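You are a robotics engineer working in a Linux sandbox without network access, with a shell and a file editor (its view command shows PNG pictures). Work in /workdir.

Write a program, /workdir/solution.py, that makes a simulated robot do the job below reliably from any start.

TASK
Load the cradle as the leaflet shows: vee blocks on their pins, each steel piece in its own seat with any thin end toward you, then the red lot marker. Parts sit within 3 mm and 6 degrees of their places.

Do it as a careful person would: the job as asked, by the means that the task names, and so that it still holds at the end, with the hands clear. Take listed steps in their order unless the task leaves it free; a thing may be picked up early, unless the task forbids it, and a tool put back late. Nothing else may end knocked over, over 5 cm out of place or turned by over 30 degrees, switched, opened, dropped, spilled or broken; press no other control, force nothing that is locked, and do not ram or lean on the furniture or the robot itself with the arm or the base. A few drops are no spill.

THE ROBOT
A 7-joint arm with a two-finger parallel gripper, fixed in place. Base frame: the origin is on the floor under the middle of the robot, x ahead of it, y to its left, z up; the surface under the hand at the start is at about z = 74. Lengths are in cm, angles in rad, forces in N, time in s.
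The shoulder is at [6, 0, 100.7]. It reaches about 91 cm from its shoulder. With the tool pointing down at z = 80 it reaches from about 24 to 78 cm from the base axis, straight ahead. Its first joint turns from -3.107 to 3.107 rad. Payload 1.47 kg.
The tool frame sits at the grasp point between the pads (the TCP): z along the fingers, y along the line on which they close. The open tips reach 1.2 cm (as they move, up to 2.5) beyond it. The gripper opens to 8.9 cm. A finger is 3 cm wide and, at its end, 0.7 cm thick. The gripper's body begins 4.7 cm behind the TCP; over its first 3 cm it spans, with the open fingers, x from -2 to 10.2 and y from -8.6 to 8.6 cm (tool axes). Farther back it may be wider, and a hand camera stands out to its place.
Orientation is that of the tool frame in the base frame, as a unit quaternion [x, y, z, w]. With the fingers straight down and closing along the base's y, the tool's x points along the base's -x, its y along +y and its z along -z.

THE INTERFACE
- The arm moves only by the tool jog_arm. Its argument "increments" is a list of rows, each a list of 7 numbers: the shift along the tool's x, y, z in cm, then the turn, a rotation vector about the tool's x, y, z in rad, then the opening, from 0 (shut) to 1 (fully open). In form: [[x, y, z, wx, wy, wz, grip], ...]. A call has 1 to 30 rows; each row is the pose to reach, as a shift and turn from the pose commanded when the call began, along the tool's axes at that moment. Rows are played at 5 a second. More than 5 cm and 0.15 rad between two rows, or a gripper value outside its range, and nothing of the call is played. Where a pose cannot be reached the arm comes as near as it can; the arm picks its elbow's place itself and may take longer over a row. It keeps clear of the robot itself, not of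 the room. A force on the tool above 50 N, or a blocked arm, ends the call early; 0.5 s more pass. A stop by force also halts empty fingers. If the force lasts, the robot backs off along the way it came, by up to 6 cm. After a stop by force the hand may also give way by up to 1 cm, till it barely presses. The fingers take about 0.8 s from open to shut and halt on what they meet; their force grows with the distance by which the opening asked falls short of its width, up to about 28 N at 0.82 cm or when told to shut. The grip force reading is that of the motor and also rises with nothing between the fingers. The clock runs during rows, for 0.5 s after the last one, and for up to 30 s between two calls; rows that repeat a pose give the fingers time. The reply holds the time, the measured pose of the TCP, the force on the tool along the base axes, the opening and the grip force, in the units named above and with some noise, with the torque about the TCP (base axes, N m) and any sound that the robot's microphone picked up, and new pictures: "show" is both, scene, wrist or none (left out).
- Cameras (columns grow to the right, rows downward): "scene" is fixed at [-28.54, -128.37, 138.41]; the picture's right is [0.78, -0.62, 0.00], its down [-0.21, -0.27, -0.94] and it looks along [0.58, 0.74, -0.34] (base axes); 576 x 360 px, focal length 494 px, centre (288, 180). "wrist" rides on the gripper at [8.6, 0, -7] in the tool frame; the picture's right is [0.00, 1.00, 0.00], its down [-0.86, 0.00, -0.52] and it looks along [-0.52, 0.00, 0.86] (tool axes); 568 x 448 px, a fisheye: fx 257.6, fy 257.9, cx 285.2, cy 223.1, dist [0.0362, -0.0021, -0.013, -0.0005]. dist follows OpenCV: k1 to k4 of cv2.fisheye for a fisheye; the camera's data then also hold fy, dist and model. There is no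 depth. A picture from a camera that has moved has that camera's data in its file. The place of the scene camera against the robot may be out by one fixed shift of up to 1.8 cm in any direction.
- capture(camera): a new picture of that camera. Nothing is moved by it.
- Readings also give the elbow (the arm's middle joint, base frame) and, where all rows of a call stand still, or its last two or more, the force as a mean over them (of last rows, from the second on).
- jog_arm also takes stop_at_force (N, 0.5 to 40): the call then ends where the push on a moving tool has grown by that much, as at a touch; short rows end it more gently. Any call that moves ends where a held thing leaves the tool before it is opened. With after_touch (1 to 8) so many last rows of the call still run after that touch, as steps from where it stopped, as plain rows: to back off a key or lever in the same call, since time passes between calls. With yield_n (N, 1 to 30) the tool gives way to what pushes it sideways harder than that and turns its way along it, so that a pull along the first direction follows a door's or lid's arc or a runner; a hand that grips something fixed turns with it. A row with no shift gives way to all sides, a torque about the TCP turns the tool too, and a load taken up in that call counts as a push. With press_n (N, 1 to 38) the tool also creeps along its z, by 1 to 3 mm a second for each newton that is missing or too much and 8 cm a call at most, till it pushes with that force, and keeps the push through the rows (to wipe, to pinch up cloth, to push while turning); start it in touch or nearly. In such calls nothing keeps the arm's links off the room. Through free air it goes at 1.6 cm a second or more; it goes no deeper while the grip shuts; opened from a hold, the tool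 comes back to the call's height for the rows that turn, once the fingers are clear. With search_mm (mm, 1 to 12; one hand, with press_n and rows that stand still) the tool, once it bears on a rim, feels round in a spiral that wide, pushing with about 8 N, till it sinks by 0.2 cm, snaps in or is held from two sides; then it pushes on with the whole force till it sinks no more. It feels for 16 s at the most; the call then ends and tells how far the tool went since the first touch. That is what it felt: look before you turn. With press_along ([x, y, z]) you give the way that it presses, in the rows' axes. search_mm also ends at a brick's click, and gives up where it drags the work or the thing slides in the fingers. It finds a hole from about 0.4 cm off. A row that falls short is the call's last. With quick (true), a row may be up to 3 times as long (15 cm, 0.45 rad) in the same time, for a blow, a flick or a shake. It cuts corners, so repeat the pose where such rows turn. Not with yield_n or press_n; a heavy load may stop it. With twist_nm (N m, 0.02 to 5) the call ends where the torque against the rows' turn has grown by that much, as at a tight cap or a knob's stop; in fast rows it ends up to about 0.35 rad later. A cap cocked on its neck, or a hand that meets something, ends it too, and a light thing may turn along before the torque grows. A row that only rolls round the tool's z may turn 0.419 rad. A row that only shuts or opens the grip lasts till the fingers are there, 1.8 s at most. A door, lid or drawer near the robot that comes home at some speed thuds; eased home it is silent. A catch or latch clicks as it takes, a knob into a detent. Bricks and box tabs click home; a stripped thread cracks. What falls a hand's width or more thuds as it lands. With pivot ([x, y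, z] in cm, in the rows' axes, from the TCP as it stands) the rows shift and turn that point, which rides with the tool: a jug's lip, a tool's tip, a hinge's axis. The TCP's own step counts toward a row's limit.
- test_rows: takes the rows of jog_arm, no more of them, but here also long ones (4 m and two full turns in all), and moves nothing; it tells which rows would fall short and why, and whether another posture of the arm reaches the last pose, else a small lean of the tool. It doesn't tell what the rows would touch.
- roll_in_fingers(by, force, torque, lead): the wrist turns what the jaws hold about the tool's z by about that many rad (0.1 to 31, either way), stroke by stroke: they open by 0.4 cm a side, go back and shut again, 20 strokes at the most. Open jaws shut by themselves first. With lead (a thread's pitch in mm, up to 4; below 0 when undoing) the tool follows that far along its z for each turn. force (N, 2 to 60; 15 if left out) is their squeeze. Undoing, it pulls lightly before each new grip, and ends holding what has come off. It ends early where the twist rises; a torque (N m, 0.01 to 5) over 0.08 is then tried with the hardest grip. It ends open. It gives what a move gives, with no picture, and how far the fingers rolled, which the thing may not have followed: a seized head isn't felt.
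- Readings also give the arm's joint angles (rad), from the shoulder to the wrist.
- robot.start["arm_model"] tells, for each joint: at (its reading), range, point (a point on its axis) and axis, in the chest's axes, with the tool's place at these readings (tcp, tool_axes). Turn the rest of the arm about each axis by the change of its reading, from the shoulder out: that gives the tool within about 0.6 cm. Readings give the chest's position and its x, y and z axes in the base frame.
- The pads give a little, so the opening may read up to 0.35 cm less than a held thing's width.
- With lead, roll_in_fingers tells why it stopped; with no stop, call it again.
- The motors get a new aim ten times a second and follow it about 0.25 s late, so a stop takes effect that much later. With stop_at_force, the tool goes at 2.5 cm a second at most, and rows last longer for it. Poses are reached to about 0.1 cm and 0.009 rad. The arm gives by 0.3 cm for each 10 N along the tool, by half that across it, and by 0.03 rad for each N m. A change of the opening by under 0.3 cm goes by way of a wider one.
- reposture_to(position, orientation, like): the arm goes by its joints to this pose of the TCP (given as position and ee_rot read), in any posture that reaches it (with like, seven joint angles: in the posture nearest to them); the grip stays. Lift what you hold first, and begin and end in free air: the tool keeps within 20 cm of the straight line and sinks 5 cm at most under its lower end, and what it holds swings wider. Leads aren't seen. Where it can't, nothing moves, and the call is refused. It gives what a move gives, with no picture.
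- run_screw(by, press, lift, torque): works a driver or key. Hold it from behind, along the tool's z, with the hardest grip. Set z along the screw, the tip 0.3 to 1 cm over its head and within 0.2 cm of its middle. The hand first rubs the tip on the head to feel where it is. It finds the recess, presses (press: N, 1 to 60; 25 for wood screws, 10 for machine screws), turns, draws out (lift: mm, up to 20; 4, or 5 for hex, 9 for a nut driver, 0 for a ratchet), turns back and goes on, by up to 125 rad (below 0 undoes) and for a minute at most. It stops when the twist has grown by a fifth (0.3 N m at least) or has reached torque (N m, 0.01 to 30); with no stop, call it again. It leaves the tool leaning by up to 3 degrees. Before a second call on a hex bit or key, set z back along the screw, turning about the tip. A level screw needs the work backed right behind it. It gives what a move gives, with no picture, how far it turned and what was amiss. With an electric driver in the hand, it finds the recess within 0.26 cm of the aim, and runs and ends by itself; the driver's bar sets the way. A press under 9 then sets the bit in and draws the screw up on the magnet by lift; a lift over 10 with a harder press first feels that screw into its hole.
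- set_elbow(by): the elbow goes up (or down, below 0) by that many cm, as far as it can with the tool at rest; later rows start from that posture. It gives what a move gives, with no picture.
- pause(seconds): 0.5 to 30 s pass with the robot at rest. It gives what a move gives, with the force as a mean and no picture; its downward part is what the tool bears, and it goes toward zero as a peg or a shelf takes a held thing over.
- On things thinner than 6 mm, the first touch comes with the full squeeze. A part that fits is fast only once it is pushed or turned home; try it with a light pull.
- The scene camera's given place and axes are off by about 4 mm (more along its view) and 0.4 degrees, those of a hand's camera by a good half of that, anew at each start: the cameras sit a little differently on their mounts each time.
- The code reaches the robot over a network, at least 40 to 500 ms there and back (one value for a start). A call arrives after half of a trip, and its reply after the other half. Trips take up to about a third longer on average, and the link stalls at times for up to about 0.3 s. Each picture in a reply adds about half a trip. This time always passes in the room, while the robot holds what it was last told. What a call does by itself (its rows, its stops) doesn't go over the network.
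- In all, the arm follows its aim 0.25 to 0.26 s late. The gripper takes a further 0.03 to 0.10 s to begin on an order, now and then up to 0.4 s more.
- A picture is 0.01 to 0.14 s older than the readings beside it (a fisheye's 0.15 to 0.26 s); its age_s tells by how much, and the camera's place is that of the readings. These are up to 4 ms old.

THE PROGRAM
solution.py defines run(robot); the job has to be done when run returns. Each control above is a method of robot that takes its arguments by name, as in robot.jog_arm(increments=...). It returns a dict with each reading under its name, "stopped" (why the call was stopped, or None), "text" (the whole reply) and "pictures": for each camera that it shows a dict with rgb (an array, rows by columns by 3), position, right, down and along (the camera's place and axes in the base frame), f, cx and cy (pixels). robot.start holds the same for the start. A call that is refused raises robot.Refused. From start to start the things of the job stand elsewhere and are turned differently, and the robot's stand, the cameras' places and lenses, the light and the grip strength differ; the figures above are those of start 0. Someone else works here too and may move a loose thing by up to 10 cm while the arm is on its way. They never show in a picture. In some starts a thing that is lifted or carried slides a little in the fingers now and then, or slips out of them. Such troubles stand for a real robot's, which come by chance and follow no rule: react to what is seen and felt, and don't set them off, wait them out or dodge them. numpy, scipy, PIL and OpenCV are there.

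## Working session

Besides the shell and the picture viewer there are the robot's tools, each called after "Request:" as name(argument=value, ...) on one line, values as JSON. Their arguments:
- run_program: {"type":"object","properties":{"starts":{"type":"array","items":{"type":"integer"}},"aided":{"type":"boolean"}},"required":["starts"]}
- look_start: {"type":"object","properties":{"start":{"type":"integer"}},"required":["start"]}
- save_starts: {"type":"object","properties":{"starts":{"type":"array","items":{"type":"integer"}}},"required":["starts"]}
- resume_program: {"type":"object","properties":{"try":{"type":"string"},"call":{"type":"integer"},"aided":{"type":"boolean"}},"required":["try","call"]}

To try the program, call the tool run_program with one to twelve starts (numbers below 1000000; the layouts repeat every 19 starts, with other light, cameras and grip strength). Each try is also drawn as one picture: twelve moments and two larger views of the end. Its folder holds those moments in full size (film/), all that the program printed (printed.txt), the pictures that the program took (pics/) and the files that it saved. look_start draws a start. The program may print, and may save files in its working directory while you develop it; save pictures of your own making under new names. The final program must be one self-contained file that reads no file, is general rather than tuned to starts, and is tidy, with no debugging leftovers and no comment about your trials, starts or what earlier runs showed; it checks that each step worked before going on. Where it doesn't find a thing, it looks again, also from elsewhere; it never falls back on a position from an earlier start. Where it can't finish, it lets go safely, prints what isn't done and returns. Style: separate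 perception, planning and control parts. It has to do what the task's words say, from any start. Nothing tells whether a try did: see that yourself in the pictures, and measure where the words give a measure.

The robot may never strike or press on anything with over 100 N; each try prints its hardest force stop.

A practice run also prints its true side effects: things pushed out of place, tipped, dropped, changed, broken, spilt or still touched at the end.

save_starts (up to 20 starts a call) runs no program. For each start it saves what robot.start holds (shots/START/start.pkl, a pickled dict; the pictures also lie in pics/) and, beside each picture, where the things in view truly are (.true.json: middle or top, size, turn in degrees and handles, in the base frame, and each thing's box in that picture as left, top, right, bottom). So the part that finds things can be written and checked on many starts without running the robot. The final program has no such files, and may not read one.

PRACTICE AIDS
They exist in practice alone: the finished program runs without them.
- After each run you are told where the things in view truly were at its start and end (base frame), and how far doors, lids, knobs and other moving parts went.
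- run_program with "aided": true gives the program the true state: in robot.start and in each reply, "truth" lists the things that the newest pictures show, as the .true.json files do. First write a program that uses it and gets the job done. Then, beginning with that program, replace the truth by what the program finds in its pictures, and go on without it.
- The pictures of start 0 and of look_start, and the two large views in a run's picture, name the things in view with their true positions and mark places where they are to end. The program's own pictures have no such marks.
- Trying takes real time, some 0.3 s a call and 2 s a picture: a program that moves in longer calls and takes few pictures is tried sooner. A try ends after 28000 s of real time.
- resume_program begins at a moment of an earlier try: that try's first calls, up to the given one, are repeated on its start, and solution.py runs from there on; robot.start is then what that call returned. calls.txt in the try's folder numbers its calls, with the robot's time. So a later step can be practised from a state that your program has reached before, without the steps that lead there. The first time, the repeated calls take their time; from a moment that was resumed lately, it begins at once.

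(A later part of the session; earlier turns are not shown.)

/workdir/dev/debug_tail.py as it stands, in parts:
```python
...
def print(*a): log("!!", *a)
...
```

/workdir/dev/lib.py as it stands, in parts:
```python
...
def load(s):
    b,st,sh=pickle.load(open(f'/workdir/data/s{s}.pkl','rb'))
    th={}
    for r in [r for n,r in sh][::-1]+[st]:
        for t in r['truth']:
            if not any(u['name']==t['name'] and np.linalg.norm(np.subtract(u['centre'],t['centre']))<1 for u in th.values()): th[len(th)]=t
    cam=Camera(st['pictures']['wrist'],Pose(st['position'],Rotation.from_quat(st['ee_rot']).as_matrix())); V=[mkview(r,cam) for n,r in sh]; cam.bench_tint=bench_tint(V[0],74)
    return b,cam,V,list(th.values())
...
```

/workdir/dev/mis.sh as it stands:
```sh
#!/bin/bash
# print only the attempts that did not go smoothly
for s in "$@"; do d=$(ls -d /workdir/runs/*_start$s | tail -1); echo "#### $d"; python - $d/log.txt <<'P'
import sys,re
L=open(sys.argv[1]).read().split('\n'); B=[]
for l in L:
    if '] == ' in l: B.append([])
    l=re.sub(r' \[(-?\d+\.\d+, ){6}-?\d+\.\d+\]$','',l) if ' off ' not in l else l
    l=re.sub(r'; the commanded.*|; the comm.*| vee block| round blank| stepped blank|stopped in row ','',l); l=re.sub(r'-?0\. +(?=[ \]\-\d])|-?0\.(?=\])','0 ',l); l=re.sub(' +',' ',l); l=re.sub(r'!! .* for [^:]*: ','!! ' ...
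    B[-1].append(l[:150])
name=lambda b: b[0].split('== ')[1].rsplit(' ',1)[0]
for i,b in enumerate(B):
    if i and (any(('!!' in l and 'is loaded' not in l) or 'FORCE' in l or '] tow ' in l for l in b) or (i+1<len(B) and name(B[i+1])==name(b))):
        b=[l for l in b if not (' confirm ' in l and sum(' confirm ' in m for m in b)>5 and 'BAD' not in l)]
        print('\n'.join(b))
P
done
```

Request:
run_program(starts=[25,20,21,22,24,27,29,30,32,33,34,35], aided=true)

```text
start 25: the program ran to its end; ended at 801 s after 286 calls; force stops 0; side effects: none; picture: runs/024_start25/film.png
truly, at the start (base frame, cm): low vee block middle [42.0, -12.5, 75.3], turned 161.0 degrees; low vee block middle [42.2, 7.9, 75.3], turned -61.0 degrees; low vee block middle [54.2, 14.1, 75.3], turned -161.0 degrees; low vee block middle [59.6, 3.7, 75.3], turned 107.0 degrees; low vee block middle [36.3, 24.8, 75.3], turned -35.0 degrees; low vee block middle [35.4, 12.9, 75.3], turned 25.0 degrees; high vee block middle [70.3, 20.3, 75.6], turned 105.0 degrees; high vee block middle [42.1, 0.4, 75.6], turned -70.0 degrees; low vee block middle [33.8, -12.9, 75.3], turned -60.0 degrees; lot marker middle [38.5, -5.5, 76.2], turned 123.0 degrees; dark round blank middle [57.0, -46.4, 75.4], turned -92.0 degrees; bright round blank middle [35.0, -69.1, 75.3], turned -82.0 degrees; rusty stepped blank middle [57.5, -62.8, 76.1], turned 159.0 degrees; rusty stepped blank middle [37.6, -34.9, 75.5], turned -160.0 degrees; flanged shaft middle [39.5, -53.7, 76.0], turned -94.0 degrees; leaflet middle [74.8, -16.7, 87.3], turned -90.0 degrees
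truly, at the end (base frame, cm): low vee block middle [58.3, -27.2, 77.7], turned 90.0 degrees; low vee block middle [49.9, -33.4, 77.7], turned -90.0 degrees; low vee block middle [58.3, -33.4, 77.7], turned -90.0 degrees; low vee block middle [58.3, -8.6, 77.7], turned -90.0 degrees; low vee block middle [49.9, -14.8, 77.7], turned 90.0 degrees; low vee block middle [49.9, -8.6, 77.7], turned 90.0 degrees; high vee block middle [49.9, -27.2, 78.0], turned 90.0 degrees; high vee block middle [49.9, -21.0, 78.0], turned 90.0 degrees; low vee block middle [58.3, -21.0, 77.7], turned 90.0 degrees; lot marker middle [54.1, -4.0, 78.6], turned -150.0 degrees; dark round blank middle [54.3, -8.6, 79.6], turned -90.0 degrees; bright round blank middle [54.1, -14.8, 79.5], turned -90.0 degrees; rusty stepped blank middle [54.2, -27.2, 79.7], turned -90.0 degrees; rusty stepped blank middle [54.1, -21.0, 79.7], turned -90.0 degrees; flanged shaft middle [54.3, -33.4, 79.4], turned -90.0 degrees; leaflet middle [74.8, -16.7, 87.3], turned -90.0 degrees
4 mishaps; [128] !! The cradle is loaded.

start 20: the program ran to its end; ended at 536 s after 236 calls; force stops 0; side effects: none; picture: runs/024_start20/film.png
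truly, at the start (base frame, cm): low vee block middle [48.4, 30.7, 75.3], turned 5.0 degrees; low vee block middle [41.2, -10.0, 75.3], turned -105.0 degrees; low vee block middle [40.9, 22.6, 75.3], turned -139.0 degrees; low vee block middle [66.3, 15.0, 75.3], turned 15.0 degrees; low vee block middle [40.1, -2.8, 75.3], turned 0.0 degrees; low vee block middle [45.9, 12.8, 75.3], turned -127.0 degrees; low vee block middle [56.8, 21.8, 75.3], turned 111.0 degrees; high vee block middle [75.4, 19.9, 75.6], turned 159.0 degrees; high vee block middle [51.0, 19.0, 75.6], turned 43.0 degrees; low vee block middle [66.4, 24.5, 75.3], turned -128.0 degrees; lot marker middle [70.4, -11.2, 76.2], turned 133.0 degrees; dark round blank middle [65.8, -50.2, 76.7], turned -152.0 degrees; bright round blank middle [43.0, -32.0, 75.3], turned 107.0 degrees; rusty stepped blank middle [43.6, -25.7, 75.5], turned 90.0 degrees; rusty stepped blank middle [50.1, -57.8, 76.3], turned -169.0 degrees; flanged shaft middle [58.5, -47.7, 76.6], turned 17.0 degrees
truly, at the end (base frame, cm): low vee block middle [54.9, -23.4, 77.7], turned 90.0 degrees; low vee block middle [63.3, -4.8, 77.7], turned 90.0 degrees; low vee block middle [54.9, 1.4, 77.7], turned -90.0 degrees; low vee block middle [63.3, 1.4, 77.7], turned 90.0 degrees; low vee block middle [63.3, -11.0, 77.7], turned 90.0 degrees; low vee block middle [63.3, -17.2, 77.7], turned -90.0 degrees; low vee block middle [63.3, -23.4, 77.7], turned 90.0 degrees; high vee block middle [54.9, -17.2, 78.0], turned -90.0 degrees; high vee block middle [54.9, -11.0, 78.0], turned 90.0 degrees; low vee block middle [54.9, -4.8, 77.7], turned -90.0 degrees; lot marker middle [59.1, 6.0, 78.6], turned -138.0 degrees; dark round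 blank middle [59.2, 1.4, 79.6], turned 90.0 degrees; bright round blank middle [59.2, -4.8, 79.5], turned 90.0 degrees; rusty stepped blank middle [59.2, -11.0, 79.7], turned -90.0 degrees; rusty stepped blank middle [59.1, -17.2, 79.7], turned -90.0 degrees; flanged shaft middle [59.3, -23.4, 79.4], turned -90.0 degrees
0 mishaps; [108] !! The cradle is loaded.

start 21: the program ran to its end; ended at 620 s after 256 calls; force stops 0; side effects: none; picture: runs/024_start21/film.png
truly, at the start (base frame, cm): low vee block middle [48.3, 2.5, 75.3], turned -36.0 degrees; low vee block middle [59.2, -17.0, 75.3], turned 8.0 degrees; low vee block middle [34.6, -12.4, 75.3], turned -50.0 degrees; low vee block middle [30.9, 14.0, 75.3], turned -105.0 degrees; low vee block middle [30.1, -22.4, 75.3], turned -88.0 degrees; low vee block middle [60.2, -7.0, 75.3], turned 0.0 degrees; low vee block middle [59.3, 1.9, 75.3], turned 101.0 degrees; high vee block middle [27.7, -7.0, 75.6], turned 69.0 degrees; high vee block middle [40.1, 5.0, 75.6], turned 75.0 degrees; low vee block middle [63.9, 15.0, 75.3], turned 169.0 degrees; lot marker middle [66.9, 2.6, 76.2], turned 96.0 degrees; dark round blank middle [63.3, -58.0, 75.4], turned 176.0 degrees; bright round blank middle [30.9, -61.7, 76.7], turned -1.0 degrees; rusty stepped blank middle [55.5, -54.4, 76.3], turned -17.0 degrees; rusty stepped blank middle [27.1, -41.9, 75.5], turned 12.0 degrees; flanged shaft middle [37.5, -38.3, 75.4], turned -139.0 degrees
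truly, at the end (base frame, cm): low vee block middle [44.9, -13.6, 77.7], turned 90.0 degrees; low vee block middle [53.3, -13.6, 77.7], turned -90.0 degrees; low vee block middle [53.3, -26.0, 77.7], turned 90.0 degrees; low vee block middle [44.9, -19.8, 77.7], turned -90.0 degrees; low vee block middle [53.3, -32.2, 77.7], turned 90.0 degrees; low vee block middle [53.3, -19.8, 77.7], turned 90.0 degrees; low vee block middle [53.3, -38.4, 77.7], turned -90.0 degrees; high vee block middle [44.9, -26.0, 78.0], turned 90.0 degrees; high vee block middle [44.9, -32.2, 78.0], turned 90.0 degrees; low vee block middle [44.9, -38.4, 77.7], turned -90.0 degrees; lot marker middle [49.1, -9.0, 78.6], turned -176.0 degrees; dark round blank middle [49.2, -13.6, 79.6], turned 90.0 degrees; bright round blank middle [49.2, -19.8, 79.5], turned 90.0 degrees; rusty stepped blank middle [49.0, -32.2, 79.7], turned -90.0 degrees; rusty stepped blank middle [49.1, -26.0, 79.7], turned -90.0 degrees; flanged shaft middle [49.3, -38.4, 79.4], turned -90.0 degrees
0 mishaps; [113] !! The cradle is loaded.

start 22: the program ran to its end; ended at 546 s after 239 calls; force stops 0; side effects: none; picture: runs/024_start22/film.png
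truly, at the start (base frame, cm): low vee block middle [38.2, -4.6, 75.3], turned -67.0 degrees; low vee block middle [49.9, 24.0, 75.3], turned -71.0 degrees; low vee block middle [34.1, 7.1, 75.3], turned -104.0 degrees; low vee block middle [39.8, 4.8, 75.3], turned 52.0 degrees; low vee block middle [56.7, 12.0, 75.3], turned -68.0 degrees; low vee block middle [45.3, 17.7, 75.3], turned -167.0 degrees; low vee block middle [36.1, 14.6, 75.3], turned 88.0 degrees; high vee block middle [28.5, 1.5, 75.6], turned -115.0 degrees; high vee block middle [59.9, 28.8, 75.6], turned 122.0 degrees; low vee block middle [40.6, 22.9, 75.3], turned -153.0 degrees; lot marker middle [59.3, -6.2, 76.2], turned -71.0 degrees; dark round blank middle [50.8, -49.8, 76.8], turned 4.0 degrees; bright round blank middle [35.2, -35.2, 75.3], turned -50.0 degrees; rusty stepped blank middle [58.1, -38.9, 75.5], turned 2.0 degrees; rusty stepped blank middle [38.5, -51.9, 76.9], turned 4.0 degrees; flanged shaft middle [33.7, -15.2, 75.4], turned -55.0 degrees
truly, at the end (base frame, cm): low vee block middle [44.9, -28.4, 77.7], turned -90.0 degrees; low vee block middle [53.3, -22.2, 77.7], turned -90.0 degrees; low vee block middle [53.3, -16.0, 77.7], turned 90.0 degrees; low vee block middle [44.9, -3.6, 77.7], turned -90.0 degrees; low vee block middle [53.3, -28.4, 77.7], turned 90.0 degrees; high vee block middle [44.9, -16.0, 78.0], turned -90.0 degrees; high vee block middle [44.9, -22.2, 78.0], turned -90.0 degrees; low vee block middle [44.9, -9.8, 77.7], turned -90.0 degrees; lot marker middle [49.1, 1.0, 78.6], turned 4.0 degrees; dark round blank middle [49.1, -3.6, 79.6], turned 90.0 degrees; bright round blank middle [49.1, -9.8, 79.5], turned 90.0 degrees; rusty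 stepped blank middle [49.1, -16.0, 79.7], turned -90.0 degrees; rusty stepped blank middle [49.2, -22.2, 79.7], turned -90.0 degrees; flanged shaft middle [49.2, -28.4, 79.4], turned -90.0 degrees; leaflet middle [77.4, -10.7, 87.3], turned -82.0 degrees; notched board middle [44.6, -50.3, 74.9], turned 4.0 degrees
0 mishaps; [109] !! The cradle is loaded.

start 24: the program ran to its end; ended at 605 s after 246 calls; force stops 0; side effects: none; picture: runs/024_start24/film.png
truly, at the start (base frame, cm): low vee block middle [37.3, 60.8, 75.3], turned -119.0 degrees; low vee block middle [54.8, 25.1, 75.3], turned 59.0 degrees; low vee block middle [46.8, 56.2, 75.3], turned 121.0 degrees; low vee block middle [32.4, 60.1, 75.3], turned 85.0 degrees; low vee block middle [44.8, 49.2, 75.3], turned -107.0 degrees; low vee block middle [32.7, 30.9, 75.3], turned -18.0 degrees; low vee block middle [54.1, 32.3, 75.3], turned 130.0 degrees; high vee block middle [30.1, 49.9, 75.6], turned 93.0 degrees; high vee block middle [28.3, 22.9, 75.6], turned -170.0 degrees; low vee block middle [53.7, 43.9, 75.3], turned 149.0 degrees; lot marker middle [53.2, 66.3, 76.2], turned -67.0 degrees; dark round blank middle [33.3, 1.6, 75.4], turned -11.0 degrees; bright round blank middle [30.8, 14.9, 75.3], turned -97.0 degrees; rusty stepped blank middle [41.7, -15.1, 76.1], turned -91.0 degrees; rusty stepped blank middle [31.8, -22.7, 76.0], turned -166.0 degrees; flanged shaft middle [63.6, -11.1, 75.4], turned -134.0 degrees
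truly, at the end (base frame, cm): low vee block middle [37.3, 60.8, 75.3], turned -119.0 degrees; low vee block middle [62.1, -24.7, 75.0], turned -30.0 degrees; low vee block middle [32.4, 60.1, 75.3], turned 85.0 degrees; low vee block middle [48.3, 31.4, 77.7], turned 90.0 degrees; high vee block middle [30.1, 49.9, 75.6], turned 93.0 degrees; high vee block middle [28.3, 22.9, 75.6], turned -170.0 degrees; lot marker middle [53.2, 66.3, 76.2], turned -67.0 degrees; dark round blank middle [33.3, 1.6, 75.4], turned -11.0 degrees; bright round blank middle [30.8, 14.9, 75.3], turned -97.0 degrees; rusty stepped blank middle [41.7, -15.1, 76.1], turned -91.0 degrees; rusty stepped blank middle [31.8, -22.7, 76.0], turned -166.0 degrees; flanged shaft middle [63.6, -11.1, 75.4], turned -134.0 degrees; green plug middle [44.2, -42.7, 74.7], turned -90.0 degrees; notched board middle [36.8, -14.9, 74.9], turned 0.0 degrees; green plug middle [44.2, -50.3, 74.7], turned -90.0 degrees; green lead middle [31.8, -46.5, 74.3]
1 mishaps; [93] !! Not done: low vee block for near pins 1, low vee block for nea

start 27: the program ran to its end; ended at 703 s after 276 calls; force stops 0; side effects: none; picture: runs/024_start27/film.png
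truly, at the start (base frame, cm): low vee block middle [56.0, 16.4, 75.3], turned -21.0 degrees; low vee block middle [39.8, 6.1, 75.3], turned 175.0 degrees; low vee block middle [63.4, 28.7, 75.3], turned -113.0 degrees; low vee block middle [68.3, 18.1, 75.3], turned -177.0 degrees; low vee block middle [39.7, -11.0, 75.3], turned -33.0 degrees; low vee block middle [43.6, 29.1, 75.3], turned -15.0 degrees; low vee block middle [46.1, -17.3, 75.3], turned 154.0 degrees; high vee block middle [68.4, -7.9, 75.6], turned -84.0 degrees; high vee block middle [47.8, 18.7, 75.6], turned 3.0 degrees; low vee block middle [51.5, 28.3, 75.3], turned 102.0 degrees; lot marker middle [48.2, 0.3, 76.2], turned -115.0 degrees; dark round blank middle [58.9, -38.9, 75.4], turned -101.0 degrees; bright round blank middle [41.0, -23.5, 75.3], turned -101.0 degrees; rusty stepped blank middle [69.2, -57.1, 76.1], turned -170.0 degrees; rusty stepped blank middle [51.8, -47.1, 76.1], turned -94.0 degrees; flanged shaft middle [63.2, -49.0, 76.6], turned -10.0 degrees
truly, at the end (base frame, cm): low vee block middle [63.3, 1.4, 77.7], turned 90.0 degrees; low vee block middle [63.3, -17.2, 77.7], turned -90.0 degrees; low vee block middle [54.9, -4.8, 77.7], turned -90.0 degrees; low vee block middle [63.3, -23.4, 77.7], turned -90.0 degrees; low vee block middle [63.3, -11.0, 77.7], turned 90.0 degrees; low vee block middle [54.9, -23.4, 77.7], turned 90.0 degrees; low vee block middle [63.3, -4.8, 77.7], turned -90.0 degrees; high vee block middle [54.9, -11.0, 78.0], turned 90.0 degrees; high vee block middle [54.9, -17.2, 78.0], turned 90.0 degrees; low vee block middle [54.9, 1.4, 77.7], turned 90.0 degrees; dark round blank middle [59.2, 1.4, 79.6], turned 90.0 degrees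; bright round blank middle [59.1, -4.8, 79.5], turned -90.0 degrees; rusty stepped blank middle [59.1, -17.2, 79.7], turned -90.0 degrees; rusty stepped blank middle [59.0, -11.0, 79.7], turned -90.0 degrees; flanged shaft middle [59.3, -23.4, 79.4], turned -90.0 degrees; leaflet middle [87.7, -6.3, 87.3], turned -78.0 degrees
1 mishaps; [122] !! The cradle is loaded.

start 29: the program ran to its end; ended at 610 s after 244 calls; force stops 0; side effects: none; picture: runs/024_start29/film.png
truly, at the start (base frame, cm): low vee block middle [27.2, 1.2, 75.3], turned 77.0 degrees; low vee block middle [63.6, -13.3, 75.3], turned -59.0 degrees; low vee block middle [79.3, 7.7, 75.3], turned -32.0 degrees; low vee block middle [67.7, 5.0, 75.3], turned 176.0 degrees; low vee block middle [57.4, 13.8, 75.3], turned -147.0 degrees; low vee block middle [32.7, -2.7, 75.3], turned 163.0 degrees; low vee block middle [51.4, 2.7, 75.3], turned 16.0 degrees; high vee block middle [37.9, 22.5, 75.6], turned -16.0 degrees; high vee block middle [69.6, 21.5, 75.6], turned 56.0 degrees; low vee block middle [58.9, -0.4, 75.3], turned 109.0 degrees; lot marker middle [39.8, -6.9, 76.2], turned -26.0 degrees; dark round blank middle [33.2, -37.7, 75.4], turned 163.0 degrees; bright round blank middle [43.8, -63.0, 75.3], turned 95.0 degrees; rusty stepped blank middle [65.0, -51.5, 75.5], turned 13.0 degrees; rusty stepped blank middle [30.9, -23.6, 75.5], turned -131.0 degrees; flanged shaft middle [53.8, -43.7, 75.4], turned 91.0 degrees
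truly, at the end (base frame, cm): low vee block middle [44.9, -8.6, 77.7], turned 90.0 degrees; low vee block middle [53.3, -14.8, 77.7], turned 90.0 degrees; low vee block middle [44.9, -33.4, 77.7], turned -90.0 degrees; low vee block middle [53.3, -33.4, 77.7], turned 90.0 degrees; low vee block middle [44.9, -14.8, 77.7], turned -90.0 degrees; low vee block middle [53.3, -27.2, 77.7], turned -90.0 degrees; low vee block middle [53.3, -21.0, 77.7], turned 90.0 degrees; high vee block middle [44.9, -21.0, 78.0], turned 90.0 degrees; high vee block middle [44.9, -27.2, 78.0], turned 90.0 degrees; lot marker middle [49.1, -4.0, 78.6], turned 65.0 degrees; dark round blank middle [49.2, -8.6, 79.6], turned -90.0 degrees; bright round blank middle [49.2, -14.8, 79.5], turned 90.0 degrees; rusty stepped blank middle [49.1, -27.2, 79.7], turned -90.0 degrees; rusty stepped blank middle [49.2, -21.0, 79.7], turned -90.0 degrees; flanged shaft middle [49.3, -33.4, 79.4], turned 90.0 degrees; leaflet middle [77.4, -21.3, 87.3], turned -89.0 degrees
0 mishaps; [111] !! The cradle is loaded.

start 30: the program ran to its end; ended at 573 s after 244 calls; force stops 0; side effects: none; picture: runs/024_start30/film.png
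truly, at the start (base frame, cm): low vee block middle [68.7, 18.8, 75.3], turned 114.0 degrees; low vee block middle [58.2, 16.4, 75.3], turned -75.0 degrees; low vee block middle [68.6, -0.2, 75.3], turned 19.0 degrees; low vee block middle [82.9, 32.2, 75.3], turned 53.0 degrees; low vee block middle [47.6, 27.9, 75.3], turned 3.0 degrees; low vee block middle [66.7, 12.2, 75.3], turned 170.0 degrees; low vee block middle [52.7, 21.8, 75.3], turned -68.0 degrees; high vee block middle [42.1, 11.3, 75.6], turned -14.0 degrees; high vee block middle [46.6, 1.4, 75.6], turned 33.0 degrees; low vee block middle [41.3, 20.8, 75.3], turned 10.0 degrees; lot marker middle [51.6, 33.4, 76.2], turned -14.0 degrees; dark round blank middle [47.2, -49.8, 76.6], turned -178.0 degrees; bright round blank middle [45.8, -39.6, 75.9], turned -98.0 degrees; rusty stepped blank middle [69.0, -36.6, 75.5], turned -11.0 degrees; rusty stepped blank middle [36.6, -26.1, 75.5], turned 171.0 degrees; flanged shaft middle [53.8, -32.5, 75.4], turned 85.0 degrees
truly, at the end (base frame, cm): low vee block middle [63.3, -17.2, 77.7], turned -90.0 degrees; low vee block middle [63.3, -11.0, 77.7], turned -90.0 degrees; low vee block middle [63.3, 1.4, 77.7], turned 90.0 degrees; low vee block middle [54.9, -23.4, 77.7], turned 90.0 degrees; low vee block middle [54.9, -4.8, 77.7], turned 90.0 degrees; low vee block middle [63.3, -4.8, 77.7], turned -90.0 degrees; low vee block middle [63.3, -23.4, 77.7], turned -90.0 degrees; high vee block middle [54.9, -17.2, 78.0], turned 90.0 degrees; high vee block middle [54.9, -11.0, 78.0], turned 90.0 degrees; low vee block middle [54.9, 1.4, 77.7], turned 90.0 degrees; dark round blank middle [59.2, 1.4, 79.6], turned -90.0 degrees; bright round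 blank middle [59.1, -4.8, 79.5], turned -90.0 degrees; rusty stepped blank middle [59.1, -17.2, 79.7], turned -90.0 degrees; rusty stepped blank middle [59.2, -11.0, 79.7], turned -90.0 degrees; flanged shaft middle [59.4, -23.4, 79.4], turned -90.0 degrees; leaflet middle [87.8, -12.0, 87.3], turned -85.0 degrees
0 mishaps; [111] !! The cradle is loaded.

start 32: the program ran to its end; ended at 1290 s after 426 calls; force stops 0; side effects: none; picture: runs/024_start32/film.png
truly, at the start (base frame, cm): low vee block middle [59.2, 32.2, 75.3], turned 108.0 degrees; low vee block middle [44.5, 19.9, 75.3], turned 81.0 degrees; low vee block middle [34.3, 34.9, 75.3], turned -99.0 degrees; low vee block middle [55.4, 43.0, 75.3], turned -96.0 degrees; low vee block middle [49.2, 54.4, 75.3], turned -119.0 degrees; low vee block middle [64.3, 49.4, 75.3], turned 70.0 degrees; low vee block middle [64.0, 23.0, 75.3], turned 80.0 degrees; high vee block middle [39.1, 28.3, 75.6], turned -145.0 degrees; high vee block middle [74.9, 39.3, 75.6], turned 40.0 degrees; low vee block middle [47.1, 34.0, 75.3], turned 158.0 degrees; lot marker middle [42.4, 13.0, 76.2], turned -38.0 degrees; dark round blank middle [62.5, -1.5, 75.4], turned 175.0 degrees; bright round blank middle [40.0, -30.9, 76.7], turned 14.0 degrees; rusty stepped blank middle [35.8, -10.6, 75.5], turned -55.0 degrees; rusty stepped blank middle [32.9, 6.6, 75.5], turned 164.0 degrees; flanged shaft middle [64.0, -31.2, 75.8], turned -72.0 degrees
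truly, at the end (base frame, cm): low vee block middle [58.3, 9.0, 77.7], turned 90.0 degrees; low vee block middle [58.3, 15.2, 77.7], turned 90.0 degrees; low vee block middle [58.3, -3.4, 77.7], turned -90.0 degrees; low vee block middle [58.3, 21.4, 77.7], turned -90.0 degrees; low vee block middle [49.9, -3.4, 77.7], turned -90.0 degrees; low vee block middle [49.9, 15.2, 77.7], turned 90.0 degrees; low vee block middle [53.7, 20.3, 75.0], turned 59.0 degrees; high vee block middle [49.9, 9.0, 78.0], turned -90.0 degrees; high vee block middle [49.9, 2.8, 78.0], turned 90.0 degrees; low vee block middle [58.3, 2.8, 77.7], turned -90.0 degrees; lot marker middle [42.4, 13.0, 76.2], turned -38.0 degrees; dark round blank middle [56.5, 43.0, 75.4], turned 120.0 degrees; bright round blank middle [54.1, 15.2, 79.5], turned 90.0 degrees; rusty stepped blank middle [54.2, 2.8, 79.7], turned -90.0 degrees; rusty stepped blank middle [54.1, 9.0, 79.7], turned -90.0 degrees; flanged shaft middle [54.2, -3.4, 79.4], turned -90.0 degrees
19 mishaps; [248] !! Not done: low vee block for near pins 1, dark round blank for

start 33: the program ran to its end; ended at 663 s after 259 calls; force stops 0; side effects: none; picture: runs/024_start33/film.png
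truly, at the start (base frame, cm): low vee block middle [45.9, 15.8, 75.3], turned 5.0 degrees; low vee block middle [69.0, 21.3, 75.3], turned -29.0 degrees; low vee block middle [82.6, 17.3, 75.3], turned 53.0 degrees; low vee block middle [44.8, 37.1, 75.3], turned 116.0 degrees; low vee block middle [58.3, 39.3, 75.3], turned 117.0 degrees; low vee block middle [54.5, 6.7, 75.3], turned 117.0 degrees; low vee block middle [76.2, 29.7, 75.3], turned -166.0 degrees; high vee block middle [53.7, 25.7, 75.6], turned 16.0 degrees; high vee block middle [75.6, 14.4, 75.6], turned 164.0 degrees; low vee block middle [65.2, 29.2, 75.3], turned 89.0 degrees; lot marker middle [47.6, -3.5, 76.2], turned -71.0 degrees; dark round blank middle [70.4, -28.2, 75.4], turned -94.0 degrees; bright round blank middle [51.0, -24.6, 75.3], turned 49.0 degrees; rusty stepped blank middle [80.8, -43.7, 75.5], turned 118.0 degrees; rusty stepped blank middle [50.1, -51.7, 75.7], turned -17.0 degrees; flanged shaft middle [58.6, -40.8, 76.6], turned 0.0 degrees
truly, at the end (base frame, cm): low vee block middle [68.3, -6.0, 77.7], turned 90.0 degrees; low vee block middle [68.3, 0.3, 77.7], turned 90.0 degrees; low vee block middle [59.9, -18.4, 77.7], turned 90.0 degrees; low vee block middle [59.9, 0.2, 77.7], turned 90.0 degrees; low vee block middle [59.9, 6.4, 77.7], turned 90.0 degrees; low vee block middle [68.3, 6.5, 77.7], turned -90.0 degrees; low vee block middle [68.3, -18.4, 77.7], turned -90.0 degrees; high vee block middle [59.9, -12.2, 78.0], turned 90.0 degrees; high vee block middle [59.9, -6.0, 78.0], turned -90.0 degrees; low vee block middle [68.3, -12.2, 77.7], turned 90.0 degrees; lot marker middle [64.1, 11.0, 78.6], turned 18.0 degrees; dark round blank middle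 [64.1, 6.4, 79.6], turned -90.0 degrees; bright round blank middle [64.2, 0.2, 79.5], turned 90.0 degrees; rusty stepped blank middle [64.2, -12.2, 79.7], turned -90.0 degrees; rusty stepped blank middle [64.3, -6.0, 79.7], turned -90.0 degrees; flanged shaft middle [64.2, -18.4, 79.4], turned -90.0 degrees
0 mishaps; [112] !! The cradle is loaded.

start 34: the program ran to its end; ended at 585 s after 262 calls; force stops 0; side effects: none; picture: runs/024_start34/film.png
truly, at the start (base frame, cm): low vee block middle [64.8, 6.8, 75.3], turned 133.0 degrees; low vee block middle [52.7, 17.1, 75.3], turned 124.0 degrees; low vee block middle [37.7, 39.4, 75.3], turned -158.0 degrees; low vee block middle [64.0, -0.4, 75.3], turned -80.0 degrees; low vee block middle [40.4, -6.7, 75.3], turned -62.0 degrees; low vee block middle [62.1, 32.2, 75.3], turned -144.0 degrees; low vee block middle [43.7, 37.1, 75.3], turned 75.0 degrees; high vee block middle [40.4, 11.7, 75.6], turned -20.0 degrees; high vee block middle [44.0, 23.8, 75.6], turned 131.0 degrees; low vee block middle [34.1, 24.7, 75.3], turned 86.0 degrees; lot marker middle [35.6, 1.7, 76.2], turned -39.0 degrees; dark round blank middle [55.3, -38.5, 76.8], turned 0.0 degrees; bright round blank middle [40.8, -26.4, 75.3], turned 82.0 degrees; rusty stepped blank middle [69.3, -36.7, 75.5], turned 23.0 degrees; rusty stepped blank middle [61.9, -26.7, 75.7], turned -178.0 degrees; flanged shaft middle [49.1, -38.3, 76.6], turned 0.0 degrees
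truly, at the end (base frame, cm): low vee block middle [58.3, 6.4, 77.7], turned 90.0 degrees; low vee block middle [58.3, -12.2, 77.7], turned -90.0 degrees; low vee block middle [49.9, -18.4, 77.7], turned -90.0 degrees; low vee block middle [58.3, 0.2, 77.7], turned 90.0 degrees; low vee block middle [58.3, -6.0, 77.7], turned 90.0 degrees; low vee block middle [49.9, 6.4, 77.7], turned -90.0 degrees; low vee block middle [49.9, 0.2, 77.7], turned 90.0 degrees; high vee block middle [49.9, -6.0, 78.0], turned 90.0 degrees; high vee block middle [49.9, -12.2, 78.0], turned -90.0 degrees; low vee block middle [58.3, -18.4, 77.7], turned 90.0 degrees; lot marker middle [54.1, 11.0, 78.6], turned 52.0 degrees; dark round blank middle [54.2, 6.4, 79.6], turned 90.0 degrees; bright round blank middle [54.2, 0.2, 79.5], turned 90.0 degrees; rusty stepped blank middle [54.2, -12.2, 79.7], turned -90.0 degrees; rusty stepped blank middle [54.2, -6.0, 79.7], turned -90.0 degrees; flanged shaft middle [54.2, -18.4, 79.4], turned -90.0 degrees
1 mishaps; [118] !! The cradle is loaded.

start 35: the program ran to its end; ended at 823 s after 303 calls; force stops 0; side effects: none; picture: runs/024_start35/film.png
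truly, at the start (base frame, cm): low vee block middle [39.1, 9.6, 75.3], turned 110.0 degrees; low vee block middle [42.6, 23.7, 75.3], turned -179.0 degrees; low vee block middle [31.9, 13.4, 75.3], turned 51.0 degrees; low vee block middle [50.8, 7.9, 75.3], turned 50.0 degrees; low vee block middle [28.3, -2.2, 75.3], turned -123.0 degrees; low vee block middle [49.0, 14.4, 75.3], turned 89.0 degrees; low vee block middle [35.2, -26.2, 75.3], turned 71.0 degrees; high vee block middle [73.3, 8.3, 75.6], turned -7.0 degrees; high vee block middle [68.2, 20.9, 75.6], turned -63.0 degrees; low vee block middle [57.8, -11.4, 75.3], turned 143.0 degrees; lot marker middle [43.8, 15.4, 76.2], turned -103.0 degrees; dark round blank middle [58.1, -35.8, 75.4], turned -10.0 degrees; bright round blank middle [28.8, -33.4, 75.3], turned -174.0 degrees; rusty stepped blank middle [61.6, -65.4, 75.5], turned 104.0 degrees; rusty stepped blank middle [71.4, -47.8, 75.5], turned -95.0 degrees; flanged shaft middle [36.8, -37.6, 75.4], turned 161.0 degrees
truly, at the end (base frame, cm): low vee block middle [53.3, -33.4, 77.7], turned -90.0 degrees; low vee block middle [44.9, -33.4, 77.7], turned -90.0 degrees; low vee block middle [44.9, -14.8, 77.7], turned 90.0 degrees; low vee block middle [53.3, -21.0, 77.7], turned 90.0 degrees; low vee block middle [53.3, -27.2, 77.7], turned -90.0 degrees; low vee block middle [44.9, -8.6, 77.7], turned 90.0 degrees; low vee block middle [53.3, -14.8, 77.7], turned -90.0 degrees; high vee block middle [44.9, -27.2, 78.0], turned 90.0 degrees; high vee block middle [44.9, -21.0, 78.0], turned 90.0 degrees; lot marker middle [49.1, -4.0, 78.6], turned -26.0 degrees; dark round blank middle [49.1, -8.6, 79.6], turned 90.0 degrees; bright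 round blank middle [49.2, -14.8, 79.5], turned -90.0 degrees; rusty stepped blank middle [49.2, -27.2, 79.7], turned -90.0 degrees; rusty stepped blank middle [49.1, -21.0, 79.7], turned -90.0 degrees; flanged shaft middle [49.4, -33.4, 79.4], turned -90.0 degrees; leaflet middle [74.7, -16.1, 87.3], turned -92.0 degrees
0 mishaps; [129] !! The cradle is loaded.
```

```bash
cd /workdir; dev/mis.sh 24 | head -70 | cut -c1-140; dev/mis.sh 32 | head -90 | cut -c1-140
```

```text
#### /workdir/runs/024_start24
[36] == low for near pins 1 237.1
[37] measure low 0.88 [ 0.07 -0.02 0 ]
[37] grasp low 0.7 [ 0.94 69.39 76.92 0.19 -0.08 1.18] 4.2 2.0 at [ 2.8 37.2 1.3] up [ 0 0 1.] in [ 0.01 0 1.7 ]
[38] measure low 0.93 [0 -0.01 0 ]
[38] shut 2.01 [0.3, 0.1, -0.8] [ 0.33 0.14 -0.12]
[38] !! 9: the held thing left the tool
[38] == low for near pins 1 251.7
[42] measure low 0.76 [-0.02 0.02 0 ]
[42] grasp low 22.2 [ 0.97 72.25 76.82 -0.2 -0.06 -1.29] 6.6 4.4 at [ 3.4 40.3 1. ] up [0 1. 0 ] in [ 0.05 0 1.92]
[43] measure low 0.86 [0 -0.02 0 ]
[43] shut 4.4 [0.1, 0.4, 0.8] [0.07 0.05 0.06]
[44] held [0.9 0.9 0.9] [ 0 0.02 0 ] -0.0
[44] park 12.1 [-0.41 61.45 76.78 -0.21 0.02 -1.68] [ 0.46 -0.06 -0.01]
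[45] measure low 0.88 [-0.14 -0.05 0 ]
[45] == low for near pins 1 306.7
[45] unwound [ 0.01 0.02 -0.04] [0 -0.01 0 ]
[46] measure low 0.78 [ 0.05 -0.08 0 ]
[46] grasp low 20.1 [-0.42 61.82 76.57 0 0 1.46] 6.6 4.4 at [ 18.4 -44.2 1. ] up [ 0 1. 0 ] in [-0.05 0 1.61]
[47] measure low 0.96 [-0.01 -0.02 0 ]
[47] shut 4.41 [0.1, -0.4, -0.8] [-0.08 -0.04 0.05]
[48] held [0.96 0.96 0.96] [0 0.01 -0.01] -0.0
[48] park 12.0 [-0.42 61.38 76.51 0 0 1.47] [ 0.07 -0.06 0.03]
[49] measure low 0.98 [0.04 0.02 0 ]
[49] == low for near pins 1 342.2
[50] measure low 0.62 [-0.01 0 0 ]
[50] grasp low 20.1 [-0.42 61.51 76.57 0 0 1.46] 6.6 4.4 at [ 18.1 -44.1 1. ] up [ 0 1. 0 ] in [-0.05 0 1.61]
[51] measure low 0.97 [ 0.01 -0.04 0 ]
[51] shut 4.4 [0.1, 0.5, -0.1] [ 0.09 0.02 -0.12]
[52] held [0.95 0.95 0.95] [-0.01 0 0 ] -0.0
[52] park 12.0 [-0.42 61.41 76.69 0 0 1.46] [ 0.11 -0.01 0.01]
[53] measure low 0.97 [0.02 0.05 0 ]
[53] == low for near pins 1 365.7
[54] measure low 0.95 [-0.02 -0.02 0 ]
[54] grasp low 20.1 [-0.42 61.5 76.57 0 0 1.45] 6.6 4.4 at [ 18.1 -44. 1. ] up [ 0 1. 0 ] in [-0.05 0 1.61]
[55] measure low 0.96 [ 0 -0.04 0 ]
[55] shut 4.39 [-0.3, 0.5, 0.0] [ 0 -0.27 -0.13]
[56] held [0.95 0.95 0.95] [0.02 0.01 0 ] -0.0
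[56] park 12.0 [-0.42 61.4 76.67 0 0 1.46] [-0.08 0.11 0 ]
[57] measure low 0.98 [0.01 0.01 0 ]
[57] == low for near pins 1 388.9
[58] measure low 0.95 [0 -0.03 0 ]
[58] grasp low 20.1 [-0.42 61.31 76.57 0 0 1.46] 6.6 4.4 at [ 17.9 -43.9 1. ] up [0 1. 0 ] in [-0.05 0 1.61]
[59] measure low 0.97 [ 0 0.02 0 ]
[59] shut 4.4 [-0.1, -0.2, 0.0] [-0.15 -0.09 0.07]
[60] held [0.99 0.99 0.99] [-0.01 0.01 0 ] 0.0
[60] park 12.0 [-0.42 61.38 76.51 0 0 1.47] [-0.02 0.01 0.01]
[61] measure low 0.97 [ 0.02 0.03 0 ]
[61] == low for near pins 1 412.4
[62] measure low 0.7 [ 0.03 -0.03 0 ]
[62] grasp low 20.1 [-0.42 61.43 76.57 0 0 1.46] 6.6 4.4 at [ 18. -44. 1.] up [0 1. 0 ] in [-0.05 0 1.61]
[63] measure low 0.98 [-0.04 -0.05 0 ]
[63] shut 4.39 [-0.5, 0.0, -0.2] [ 0.02 -0.12 0 ]
[64] held [0 0.93 0.93] [0.02 0.02 0.9 ] 0.01
[64] park 12.0 [-0.42 61.39 77.46 -0.01 0 1.46] [-0.04 -0.1 0 ]
[65] measure low 0.79 [-0.02 0.05 0 ]
[65] == low for near pins 1 437.6
[66] measure low 0.89 [ 0 -0.01 0 ]
[66] grasp low 20.1 [-0.42 61.38 76.57 0 0 1.46] 6.6 4.4 at [ 18. -44.1 1. ] up [0 1. 0 ] in [-0.05 0 1.61]
[67] measure low 0.97 [ 0 -0.07 0 ]
[67] shut 4.39 [-0.2, -0.2, 0.0] [-0.07 -0.14 -0.15]
[68] held [0.96 0.96 0.96] [ 0 0 0 ] 0.0
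[68] park 12.0 [-0.42 61.4 76.72 0 0 1.47] [ 0.08 -0.08 0.01]
[69] measure low 0.97 [-0.05 0.15 0 ]
[69] == low for near pins 1 460.4
[70] measure low 0.55 [-0.01 -0.06 0 ]
[70] grasp low 20.1 [-0.42 61.41 76.57 0 0 1.46] 6.6 4.4 at [ 18. -44. 1.] up [0 1. 0 ] in [-0.05 0 1.61]
[71] measure low 0.98 [-0.01 -0.04 0 ]
[71] shut 4.38 [0.7, -0.4, 0.4] [0.04 0.03 0.01]
[72] held [0.94 0.95 0.95] [0 0 -0.03] -0.03
#### /workdir/runs/024_start32
[21] == low for far pins 3 108.4
[22] measure low 0.93 [ 0 -0.06 0 ]
[22] grasp low 0.3 [ 0.54 62.19 77.28 0 0 1.33] 4.2 2.0 at [ 5.1 23.1 1.3] up [ 0 0 1.] in [ 0 0 2.]
[23] measure low 0.92 [-0.04 0.08 0 ]
[23] shut 2.01 [1.0, -0.3, 0.3] [-0.14 0.07 -0.03]
[24] held [0.87 0.9 0.9 ] [-0.05 -0.01 0.04] 0.01
[24] down [ 0.02 -0.01 0.74]
[24] FORCE [16.6, 2.8, 2.8]
[24] off [-0.15 -0.09 -0.78] [ 0.02 -0.04 0 ] 2.01 [-0.124, 0.428, 0.302, 2.035, -0.201, 0.668, -1.262]
[24] text nt since the first touch: [-0.16, -0.06, 0.02] chest position: [0.03, 0.01, 100.7] chest axes: [[1.0, 0.0, -0.0003], [0.0, 1.0, -0
[24] felt [-0.12 -0.09 -0.03]
[25] home 0.74 [-0.02 0.02 0 ]
[26] confirm far pins 3 0.86 [-0.02 0.02 0 ] 0.014 
[41] == low for near pins 2 234.5
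[42] measure low 0.89 [0 0.03 0 ]
[42] grasp low 1.8 [ 0.7 75.8 77.13 0.19 -0.33 0.52] 4.2 2.0 at [10.2 40.4 1.3] up [0 0 1.] in [0.02 0 2. ]
[43] measure low 0.9 [-0.03 -0.04 0 ]
[43] shut 2.0 [0.0, -0.6, -0.6] [-0.02 0.09 0 ]
[43] !! 10: the held thing left the tool
[51] == low for near pins 5 285.4
[51] unwound [ 0.01 -0.05 -0.03] [ 0 0 0 ]
[52] measure low 0.86 [0 -0.05 0 ]
[52] grasp low 0.7 [ 0.9 69.08 76.94 0.04 -0.21 0.17] 4.2 2.0 at [-4.9 45.4 1.3] up [0 0 1.] in [ 0.01 0 1.7 ]
[53] measure low 0.86 [-0.02 0 0 ]
[53] shut 2.0 [0.0, -0.6, 4.4] [ 0.04 -0.18 0.17]
[53] !! 22: the held thing left the tool
[53] == low for near pins 5 306.0
[57] measure low 0.96 [-0.02 0 0 ]
[57] grasp low 22.3 [ 0.69 60.41 76.98 0.89 -0.4 1.14] 4.2 2.0 at [-2.2 31.8 1.3] up [ 0 0 -1.] in [-0.04 0 2.98]
[58] measure low 0.86 [-0.02 0.02 0 ]
[58] shut 1.99 [-0.6, -0.6, 0.9] [-0.03 0.09 0.03]
[59] held [0.89 0.92 0.92] [-0.05 -0.01 0.05] -0.01
[59] park 13.0 [ 0.77 60.65 78.67 0.56 0.16 -1.29] [ 0.12 0.03 -0.03]
[60] measure low 0.94 [ 0.09 -0.06 0 ]
[117] == low for far pins 1 719.8
[126] !! none is in sight
[126] == low for far pins 1 750.2
[134] off [ 0.47 -0.07 0.21] [0 0 0 ] 8.9 [0.524, -0.086, 0.374, 2.386, 0.082, 0.387, -0.07]
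[135] !! it cannot be grasped where it lies
[135] == low for far pins 1 780.8
[140] off [-0.17 0.45 -0.25] [ 0 0 -0.01] 8.9 [0.541, -0.176, 0.272, 2.498, 0.094, 0.363, -0.051]
[141] !! it cannot be grasped where it lies
[141] == low for far pins 1 820.4
[147] !! none is in sight
[147] == low for far pins 1 864.1
[147] off [ 0.33 -0.59 -0.09] [ 0 0 0 ] 8.9 [-0.379, -0.497, -0.293, 2.751, -0.288, 0.435, 0.202]
[151] off [-0.35 0.42 -0.21] [ 0 0 0 ] 8.9 [0.564, 0.216, 0.112, 2.037, -0.059, 0.44, 0.056]
[156] measure dark 0.76 [-0.02 -0.03 -0.06]
[156] grasp dark 6.5 [ 0.42 52.95 80.58 -0.01 -0.02 -0.42] 5.0 2.8 at [ 0.4 12.4 4.9] up [-0.98 0 -0.18] in [ 0 0 1.71]
[157] measure dark 0.75 [-0.03 -0.02 0 ]
[157] shut 2.77 [-0.5, -2.0, 1.3] [ 0.01 0 -0.04]
[158] held [0.78 0.79 0.79] [-0.02 0 0.05] -0.01
[159] held [0.75 0.75 0.75] [ 0.02 -0.01 0 ] 0.0
[159] park 0.1 [ 0.71 65.65 77.13 -0.04 -0.22 -0.18] [ 0.4 -0.05 -0.17]
[160] measure dark 0.72 [ 0.03 0.04 -0.01]
[176] == low for near pins 1 1014.7
[176] !! it cannot be grasped where it lies
[176] == low for near pins 1 1014.7
[182] !! it cannot be grasped where it lies
[182] == low for near pins 1 1036.7
[188] !! it cannot be grasped where it lies
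[188] == low for near pins 1 1059.9
[190] off [ 0.32 -0.35 -0.21] [ 0 0 0 ] 8.85 [0.073, -0.855, -0.326, 2.946, -0.424, 0.606, 0.283]
[191] off [-0.25 0.38 0.33] [ 0 0 0 ] 8.85 [0.539, -0.784, -0.209, 2.915, -0.286, 0.559, 0.22]
[194] !! it cannot be grasped where it lies
[194] == low for near pins 1 1082.8
[196] off [ 0.24 0.43 -0.14] [0 0 -0.01] 8.85 [0.309, -0.485, -0.351, 2.737, -0.374, 0.433, 0.29]
[200] !! it cannot be grasped where it lies
[200] == low for near pins 1 1104.2
[206] !! it cannot be grasped where it lies
[206] == low for near pins 1 1126.7
[207] off [-0.05 -0.43 0.29] [0 0 0 ] 8.86 [0.379, -0.159, -0.836, 2.41, -0.262, 0.398, 0.185]
[212] !! it cannot be grasped where it lies
[212] == low for near pins 1 1150.0
[212] off [-0.19 0.12 -0.47] [ 0 0 0 ] 8.86 [0.239, -0.283, -0.909, 2.492, -0.504, 0.414, 0.37]
[216] off [ 0.42 0.14 -0.31] [ 0 0 0 ] 8.86 [1.082, 0.353, -0.586, 1.915, 0.38, 0.501, -0.258]
[217] off [-0.41 -0.12 0.34] [0 0 0 ] 8.86 [1.281, -0.12, -0.565, 2.403, -0.166, 0.394, 0.133]
[218] !! it cannot be grasped where it lies
[218] == low for near pins 1 1172.2
[224] !! it cannot be grasped where it lies
[224] == low for near pins 1 1195.2
[224] unwound [ 0.01 0 0.01] [ 0 0 0 ]
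[226] off [ 0.41 -0.2 -0.33] [0 0 0 ] 8.86 [0.213, -0.955, -0.274, 3.002, -0.379, 0.646, 0.255]
[229] off [-0.1 0.09 0.64] [0 0 0 ] 8.86 [0.993, -0.106, -0.065, 2.4, -0.023, 0.401, 0.021]
[230] !! it cannot be grasped where it lies
[230] == low for near pins 1 1221.5
[230] off [ 0.07 -0.22 -0.5 ] [ 0 0 0 ] 8.86 [0.026, -0.438, -0.576, 2.674, -0.511, 0.429, 0.367]
[236] !! it cannot be grasped where it lies
[236] == low for near pins 1 1243.8
```

```bash
cd /workdir/dev && sed -E 's/ \[(-?[0-9.]+, ){6}-?[0-9.]+\]$//; s/ +/ /g' ../runs/024_start32/log.txt | awk -F'[][]' '($2>=36 && $2<=51) || ($2>=60 && $2<=90) || ($2>=112 && $2<=117)' | grep -v "measure\|shut" | cut -c1-130; python - <<'E'
import pickle,numpy as np
shots=pickle.load(open('/workdir/runs/024_start32/shots.pkl','rb'))[0]
last=None
for i in range(12,180):
    s=[(t['name'][:4],np.round(t['centre'],1).tolist()) for t in shots[i][5] if abs(t['centre'][1]-21.4)<3 and 48<t['centre'][0]<60]
    if s!=last and s: print(i,s); last=s
E
```

```text
[36] confirm far pins 5 0.9 [-0.02 0.01 0. ] 0.002 
[36] == low vee block for near pins 1 207.0
[37] grasp low vee block 0.0 [ 0.72 65.53 76.98 -0. -0. 0.74] 4.2 2.0 at [ 1.3 34. 1.3] up [ 0. -0. 1.] in [-0. -0. 1.7]
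[39] held [0.87 0.89 0.89] [-0.05 -0.01 0.05] 0.01
[39] down [-0.02 0.03 0.81]
[39] off [ 0.01 -0.08 -0.88] [ 0.01 -0.01 0. ] 1.99 stopped in row 5: it sank and bears again, or is held from two sides; 
[39] felt [-0.01 -0.05 -0.07]
[40] home 0.75 [0.01 0. 0. ]
[41] confirm near pins 1 0.9 [0. 0.02 0. ] 0.004 
[41] == low vee block for near pins 2 234.5
[42] grasp low vee block 1.8 [ 0.7 75.8 77.13 0.19 -0.33 0.52] 4.2 2.0 at [10.2 40.4 1.3] up [-0. 0. 1.] in [0.02 0. 2. ]
[43] !! low vee block for near pins 2: stopped in row 10: the held thing left the tool
[43] == low vee block for near pins 2 247.3
[47] grasp low vee block 1.6 [ 0.67 73.97 77.13 0.23 -0.31 0.63] 4.2 2.0 at [10. 37.7 1.3] up [-0. 0. 1.] in [ 0.02 -0. 2. ]
[49] held [0.81 0.83 0.83] [-0.04 0.01 0.07] 0.01
[49] down [0.11 0.02 0.79]
[49] off [-0.09 -0.06 -0.87] [ 0. -0. 0.01] 2.0 stopped in row 5: it sank and bears again, or is held from two sides; 
[49] felt [ 0.02 -0.04 -0.08]
[50] home 0.8 [-0.01 -0.01 -0. ]
[51] confirm near pins 2 0.86 [-0. -0.03 -0. ] 0.009 
[51] == low vee block for near pins 5 285.4
[51] unwound [ 0.01 -0.05 -0.03] [ 0. 0. -0.]
[60] == low vee block for near pins 5 362.6
[61] grasp low vee block 4.1 [ 0.83 59.83 77. -1.06 -0.23 -1.35] 4.2 2.0 at [-5.8 33.9 2.2] up [1. 0. 0.] in [0.26 0. 2.24]
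[63] held [0.8 0.8 0.8] [-0.03 -0. 0.02] -0.0
[63] down [ 0.01 -0.07 -0.02]
[64] home 0.55 [ 0.01 -0.05 0. ]
[65] confirm near pins 5 0.88 [ 0.01 -0. -0. ] 0.006 
[65] == high vee block for near pins 3 402.0
[65] unwound [-0.03 0.04 -0.03] [-0. -0. 0.]
[66] grasp high vee block 0.0 [ 0.71 43.57 76.98 -0. 0. -0.1 ] 4.2 2.0 at [-15. 19.2 1.6] up [-0. -0. 1.] in [ 0. -0. 1.35]
[68] held [0.86 0.92 0.92] [-0.04 -0.01 -0.02] -0.01
[68] down [ 0.02 -0.05 -0.05]
[69] home 0.81 [ 0.03 0. -0. ]
[70] confirm near pins 3 0.87 [ 0.03 0.01 -0. ] 0.003 
[70] == high vee block for near pins 4 431.9
[71] grasp high vee block 4.6 [ 0.52 78.12 77.4 -0.16 -0.5 -0.31] 6.1 2.0 at [20.8 30.3 1.6] up [-0. -0. 1.] in [ 0.2 -0. 2.16]
[73] held [0.21 0.9 0.9 ] [0.26 0. 0.2 ] -0.01
[73] down [ 0.02 -0.03 -0.01]
[74] home 0.9 [ 0.01 -0.04 0. ]
[75] confirm near pins 4 0.9 [ 0.02 -0.04 -0. ] 0.003 
[75] == dark round blank for seat 1 463.8
[75] unwound [ 0.05 -0.01 0. ] [0. 0. 0.]
[77] grasp dark round blank 7.3 [-0.04 57.13 77.22 0.01 0.35 1.51] 3.4 2.8 at [ 8.4 -10.5 1.3] up [-1. 0. -0.01] in [0.7 0. 2.01]
[79] held [0.65 0.67 0.67] [-0.01 -0.02 0.06] -0.0
[80] held [0.78 0.78 0.78] [-0. 0.01 -0.01] 0.0
[80] down [-0.09 -0.08 0.06]
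[81] home 0.62 [-0.12 -0.04 0. ]
[82] home 0.69 [-0.07 -0.03 0. ]
[83] confirm seat 1 0.59 [0.14 0.01 0. ] 0.0 
[83] == bright round blank for seat 2 562.9
[86] grasp bright round blank 0.0 [-0.74 45.92 78.37 -0. -0. -0.59] 4.8 2.6 at [-14. -39.9 2.7] up [-1. 0. 0.] in [0. 0. 1.72]
[88] held [0.79 0.79 0.79] [-0. -0.01 0. ] 0.0
[88] down [0.03 0.07 0.15]
[89] home 0.53 [0.03 0.01 0. ]
[90] confirm seat 2 0.78 [0.04 0. 0. ] 0.0 
[90] == rusty stepped blank for seat 3 595.9
[112] home 0.63 [0.01 0. 0. ]
[113] confirm seat 5 0.76 [0.02 0.02 0. ] 0.001 
[117] confirm seat 5 0.68 [ 0.01 -0.03 0.01] 0.001 
[117] confirm seat 4 0.8 [ 0.14 -0.03 0.02] 0.001 
[117] confirm seat 3 0.78 [-0.02 0.01 0.01] 0.001 
[117] confirm seat 2 0.68 [0.05 0. 0.01] 0.002 
[117] confirm seat 1 0.31 [ 0.48 -0.02 -0. ] 0.001 BAD
[117] confirm near pins 1 0.37 [0. 0.02 0.04] 0.014 BAD
[117] confirm far pins 1 0.0 [ 0.01 -0.07 -0.09] 0.011 BAD
[117] == low vee block for far pins 1 719.8
13 [('low ', [58.4, 21.3, 80.4])]
14 [('low ', [58.3, 21.4, 77.7])]
38 [('low ', [49.8, 21.5, 80.6]), ('low ', [58.3, 21.4, 77.7])]
39 [('low ', [49.9, 21.4, 77.7]), ('low ', [58.3, 21.4, 77.7])]
53 [('low ', [49.9, 21.4, 77.7]), ('low ', [53.7, 20.3, 75.0])]
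79 [('low ', [49.9, 21.4, 77.7]), ('low ', [53.7, 20.3, 75.0]), ('dark', [54.2, 21.4, 82.3])]
80 [('low ', [49.9, 21.4, 77.7]), ('low ', [53.7, 20.3, 75.0]), ('dark', [54.0, 21.4, 79.6])]
82 [('low ', [49.9, 21.4, 77.7]), ('low ', [53.7, 20.3, 75.0]), ('dark', [54.5, 21.4, 79.0])]
157 [('low ', [49.9, 21.4, 77.7]), ('low ', [53.7, 20.3, 75.0]), ('dark', [54.6, 21.5, 82.3])]
158 [('low ', [49.9, 21.4, 77.7]), ('low ', [53.7, 20.3, 75.0])]
173 [('low ', [58.4, 21.0, 80.2]), ('low ', [53.7, 20.3, 75.0])]
174 [('low ', [58.3, 21.4, 77.7]), ('low ', [53.7, 20.3, 75.0])]
```

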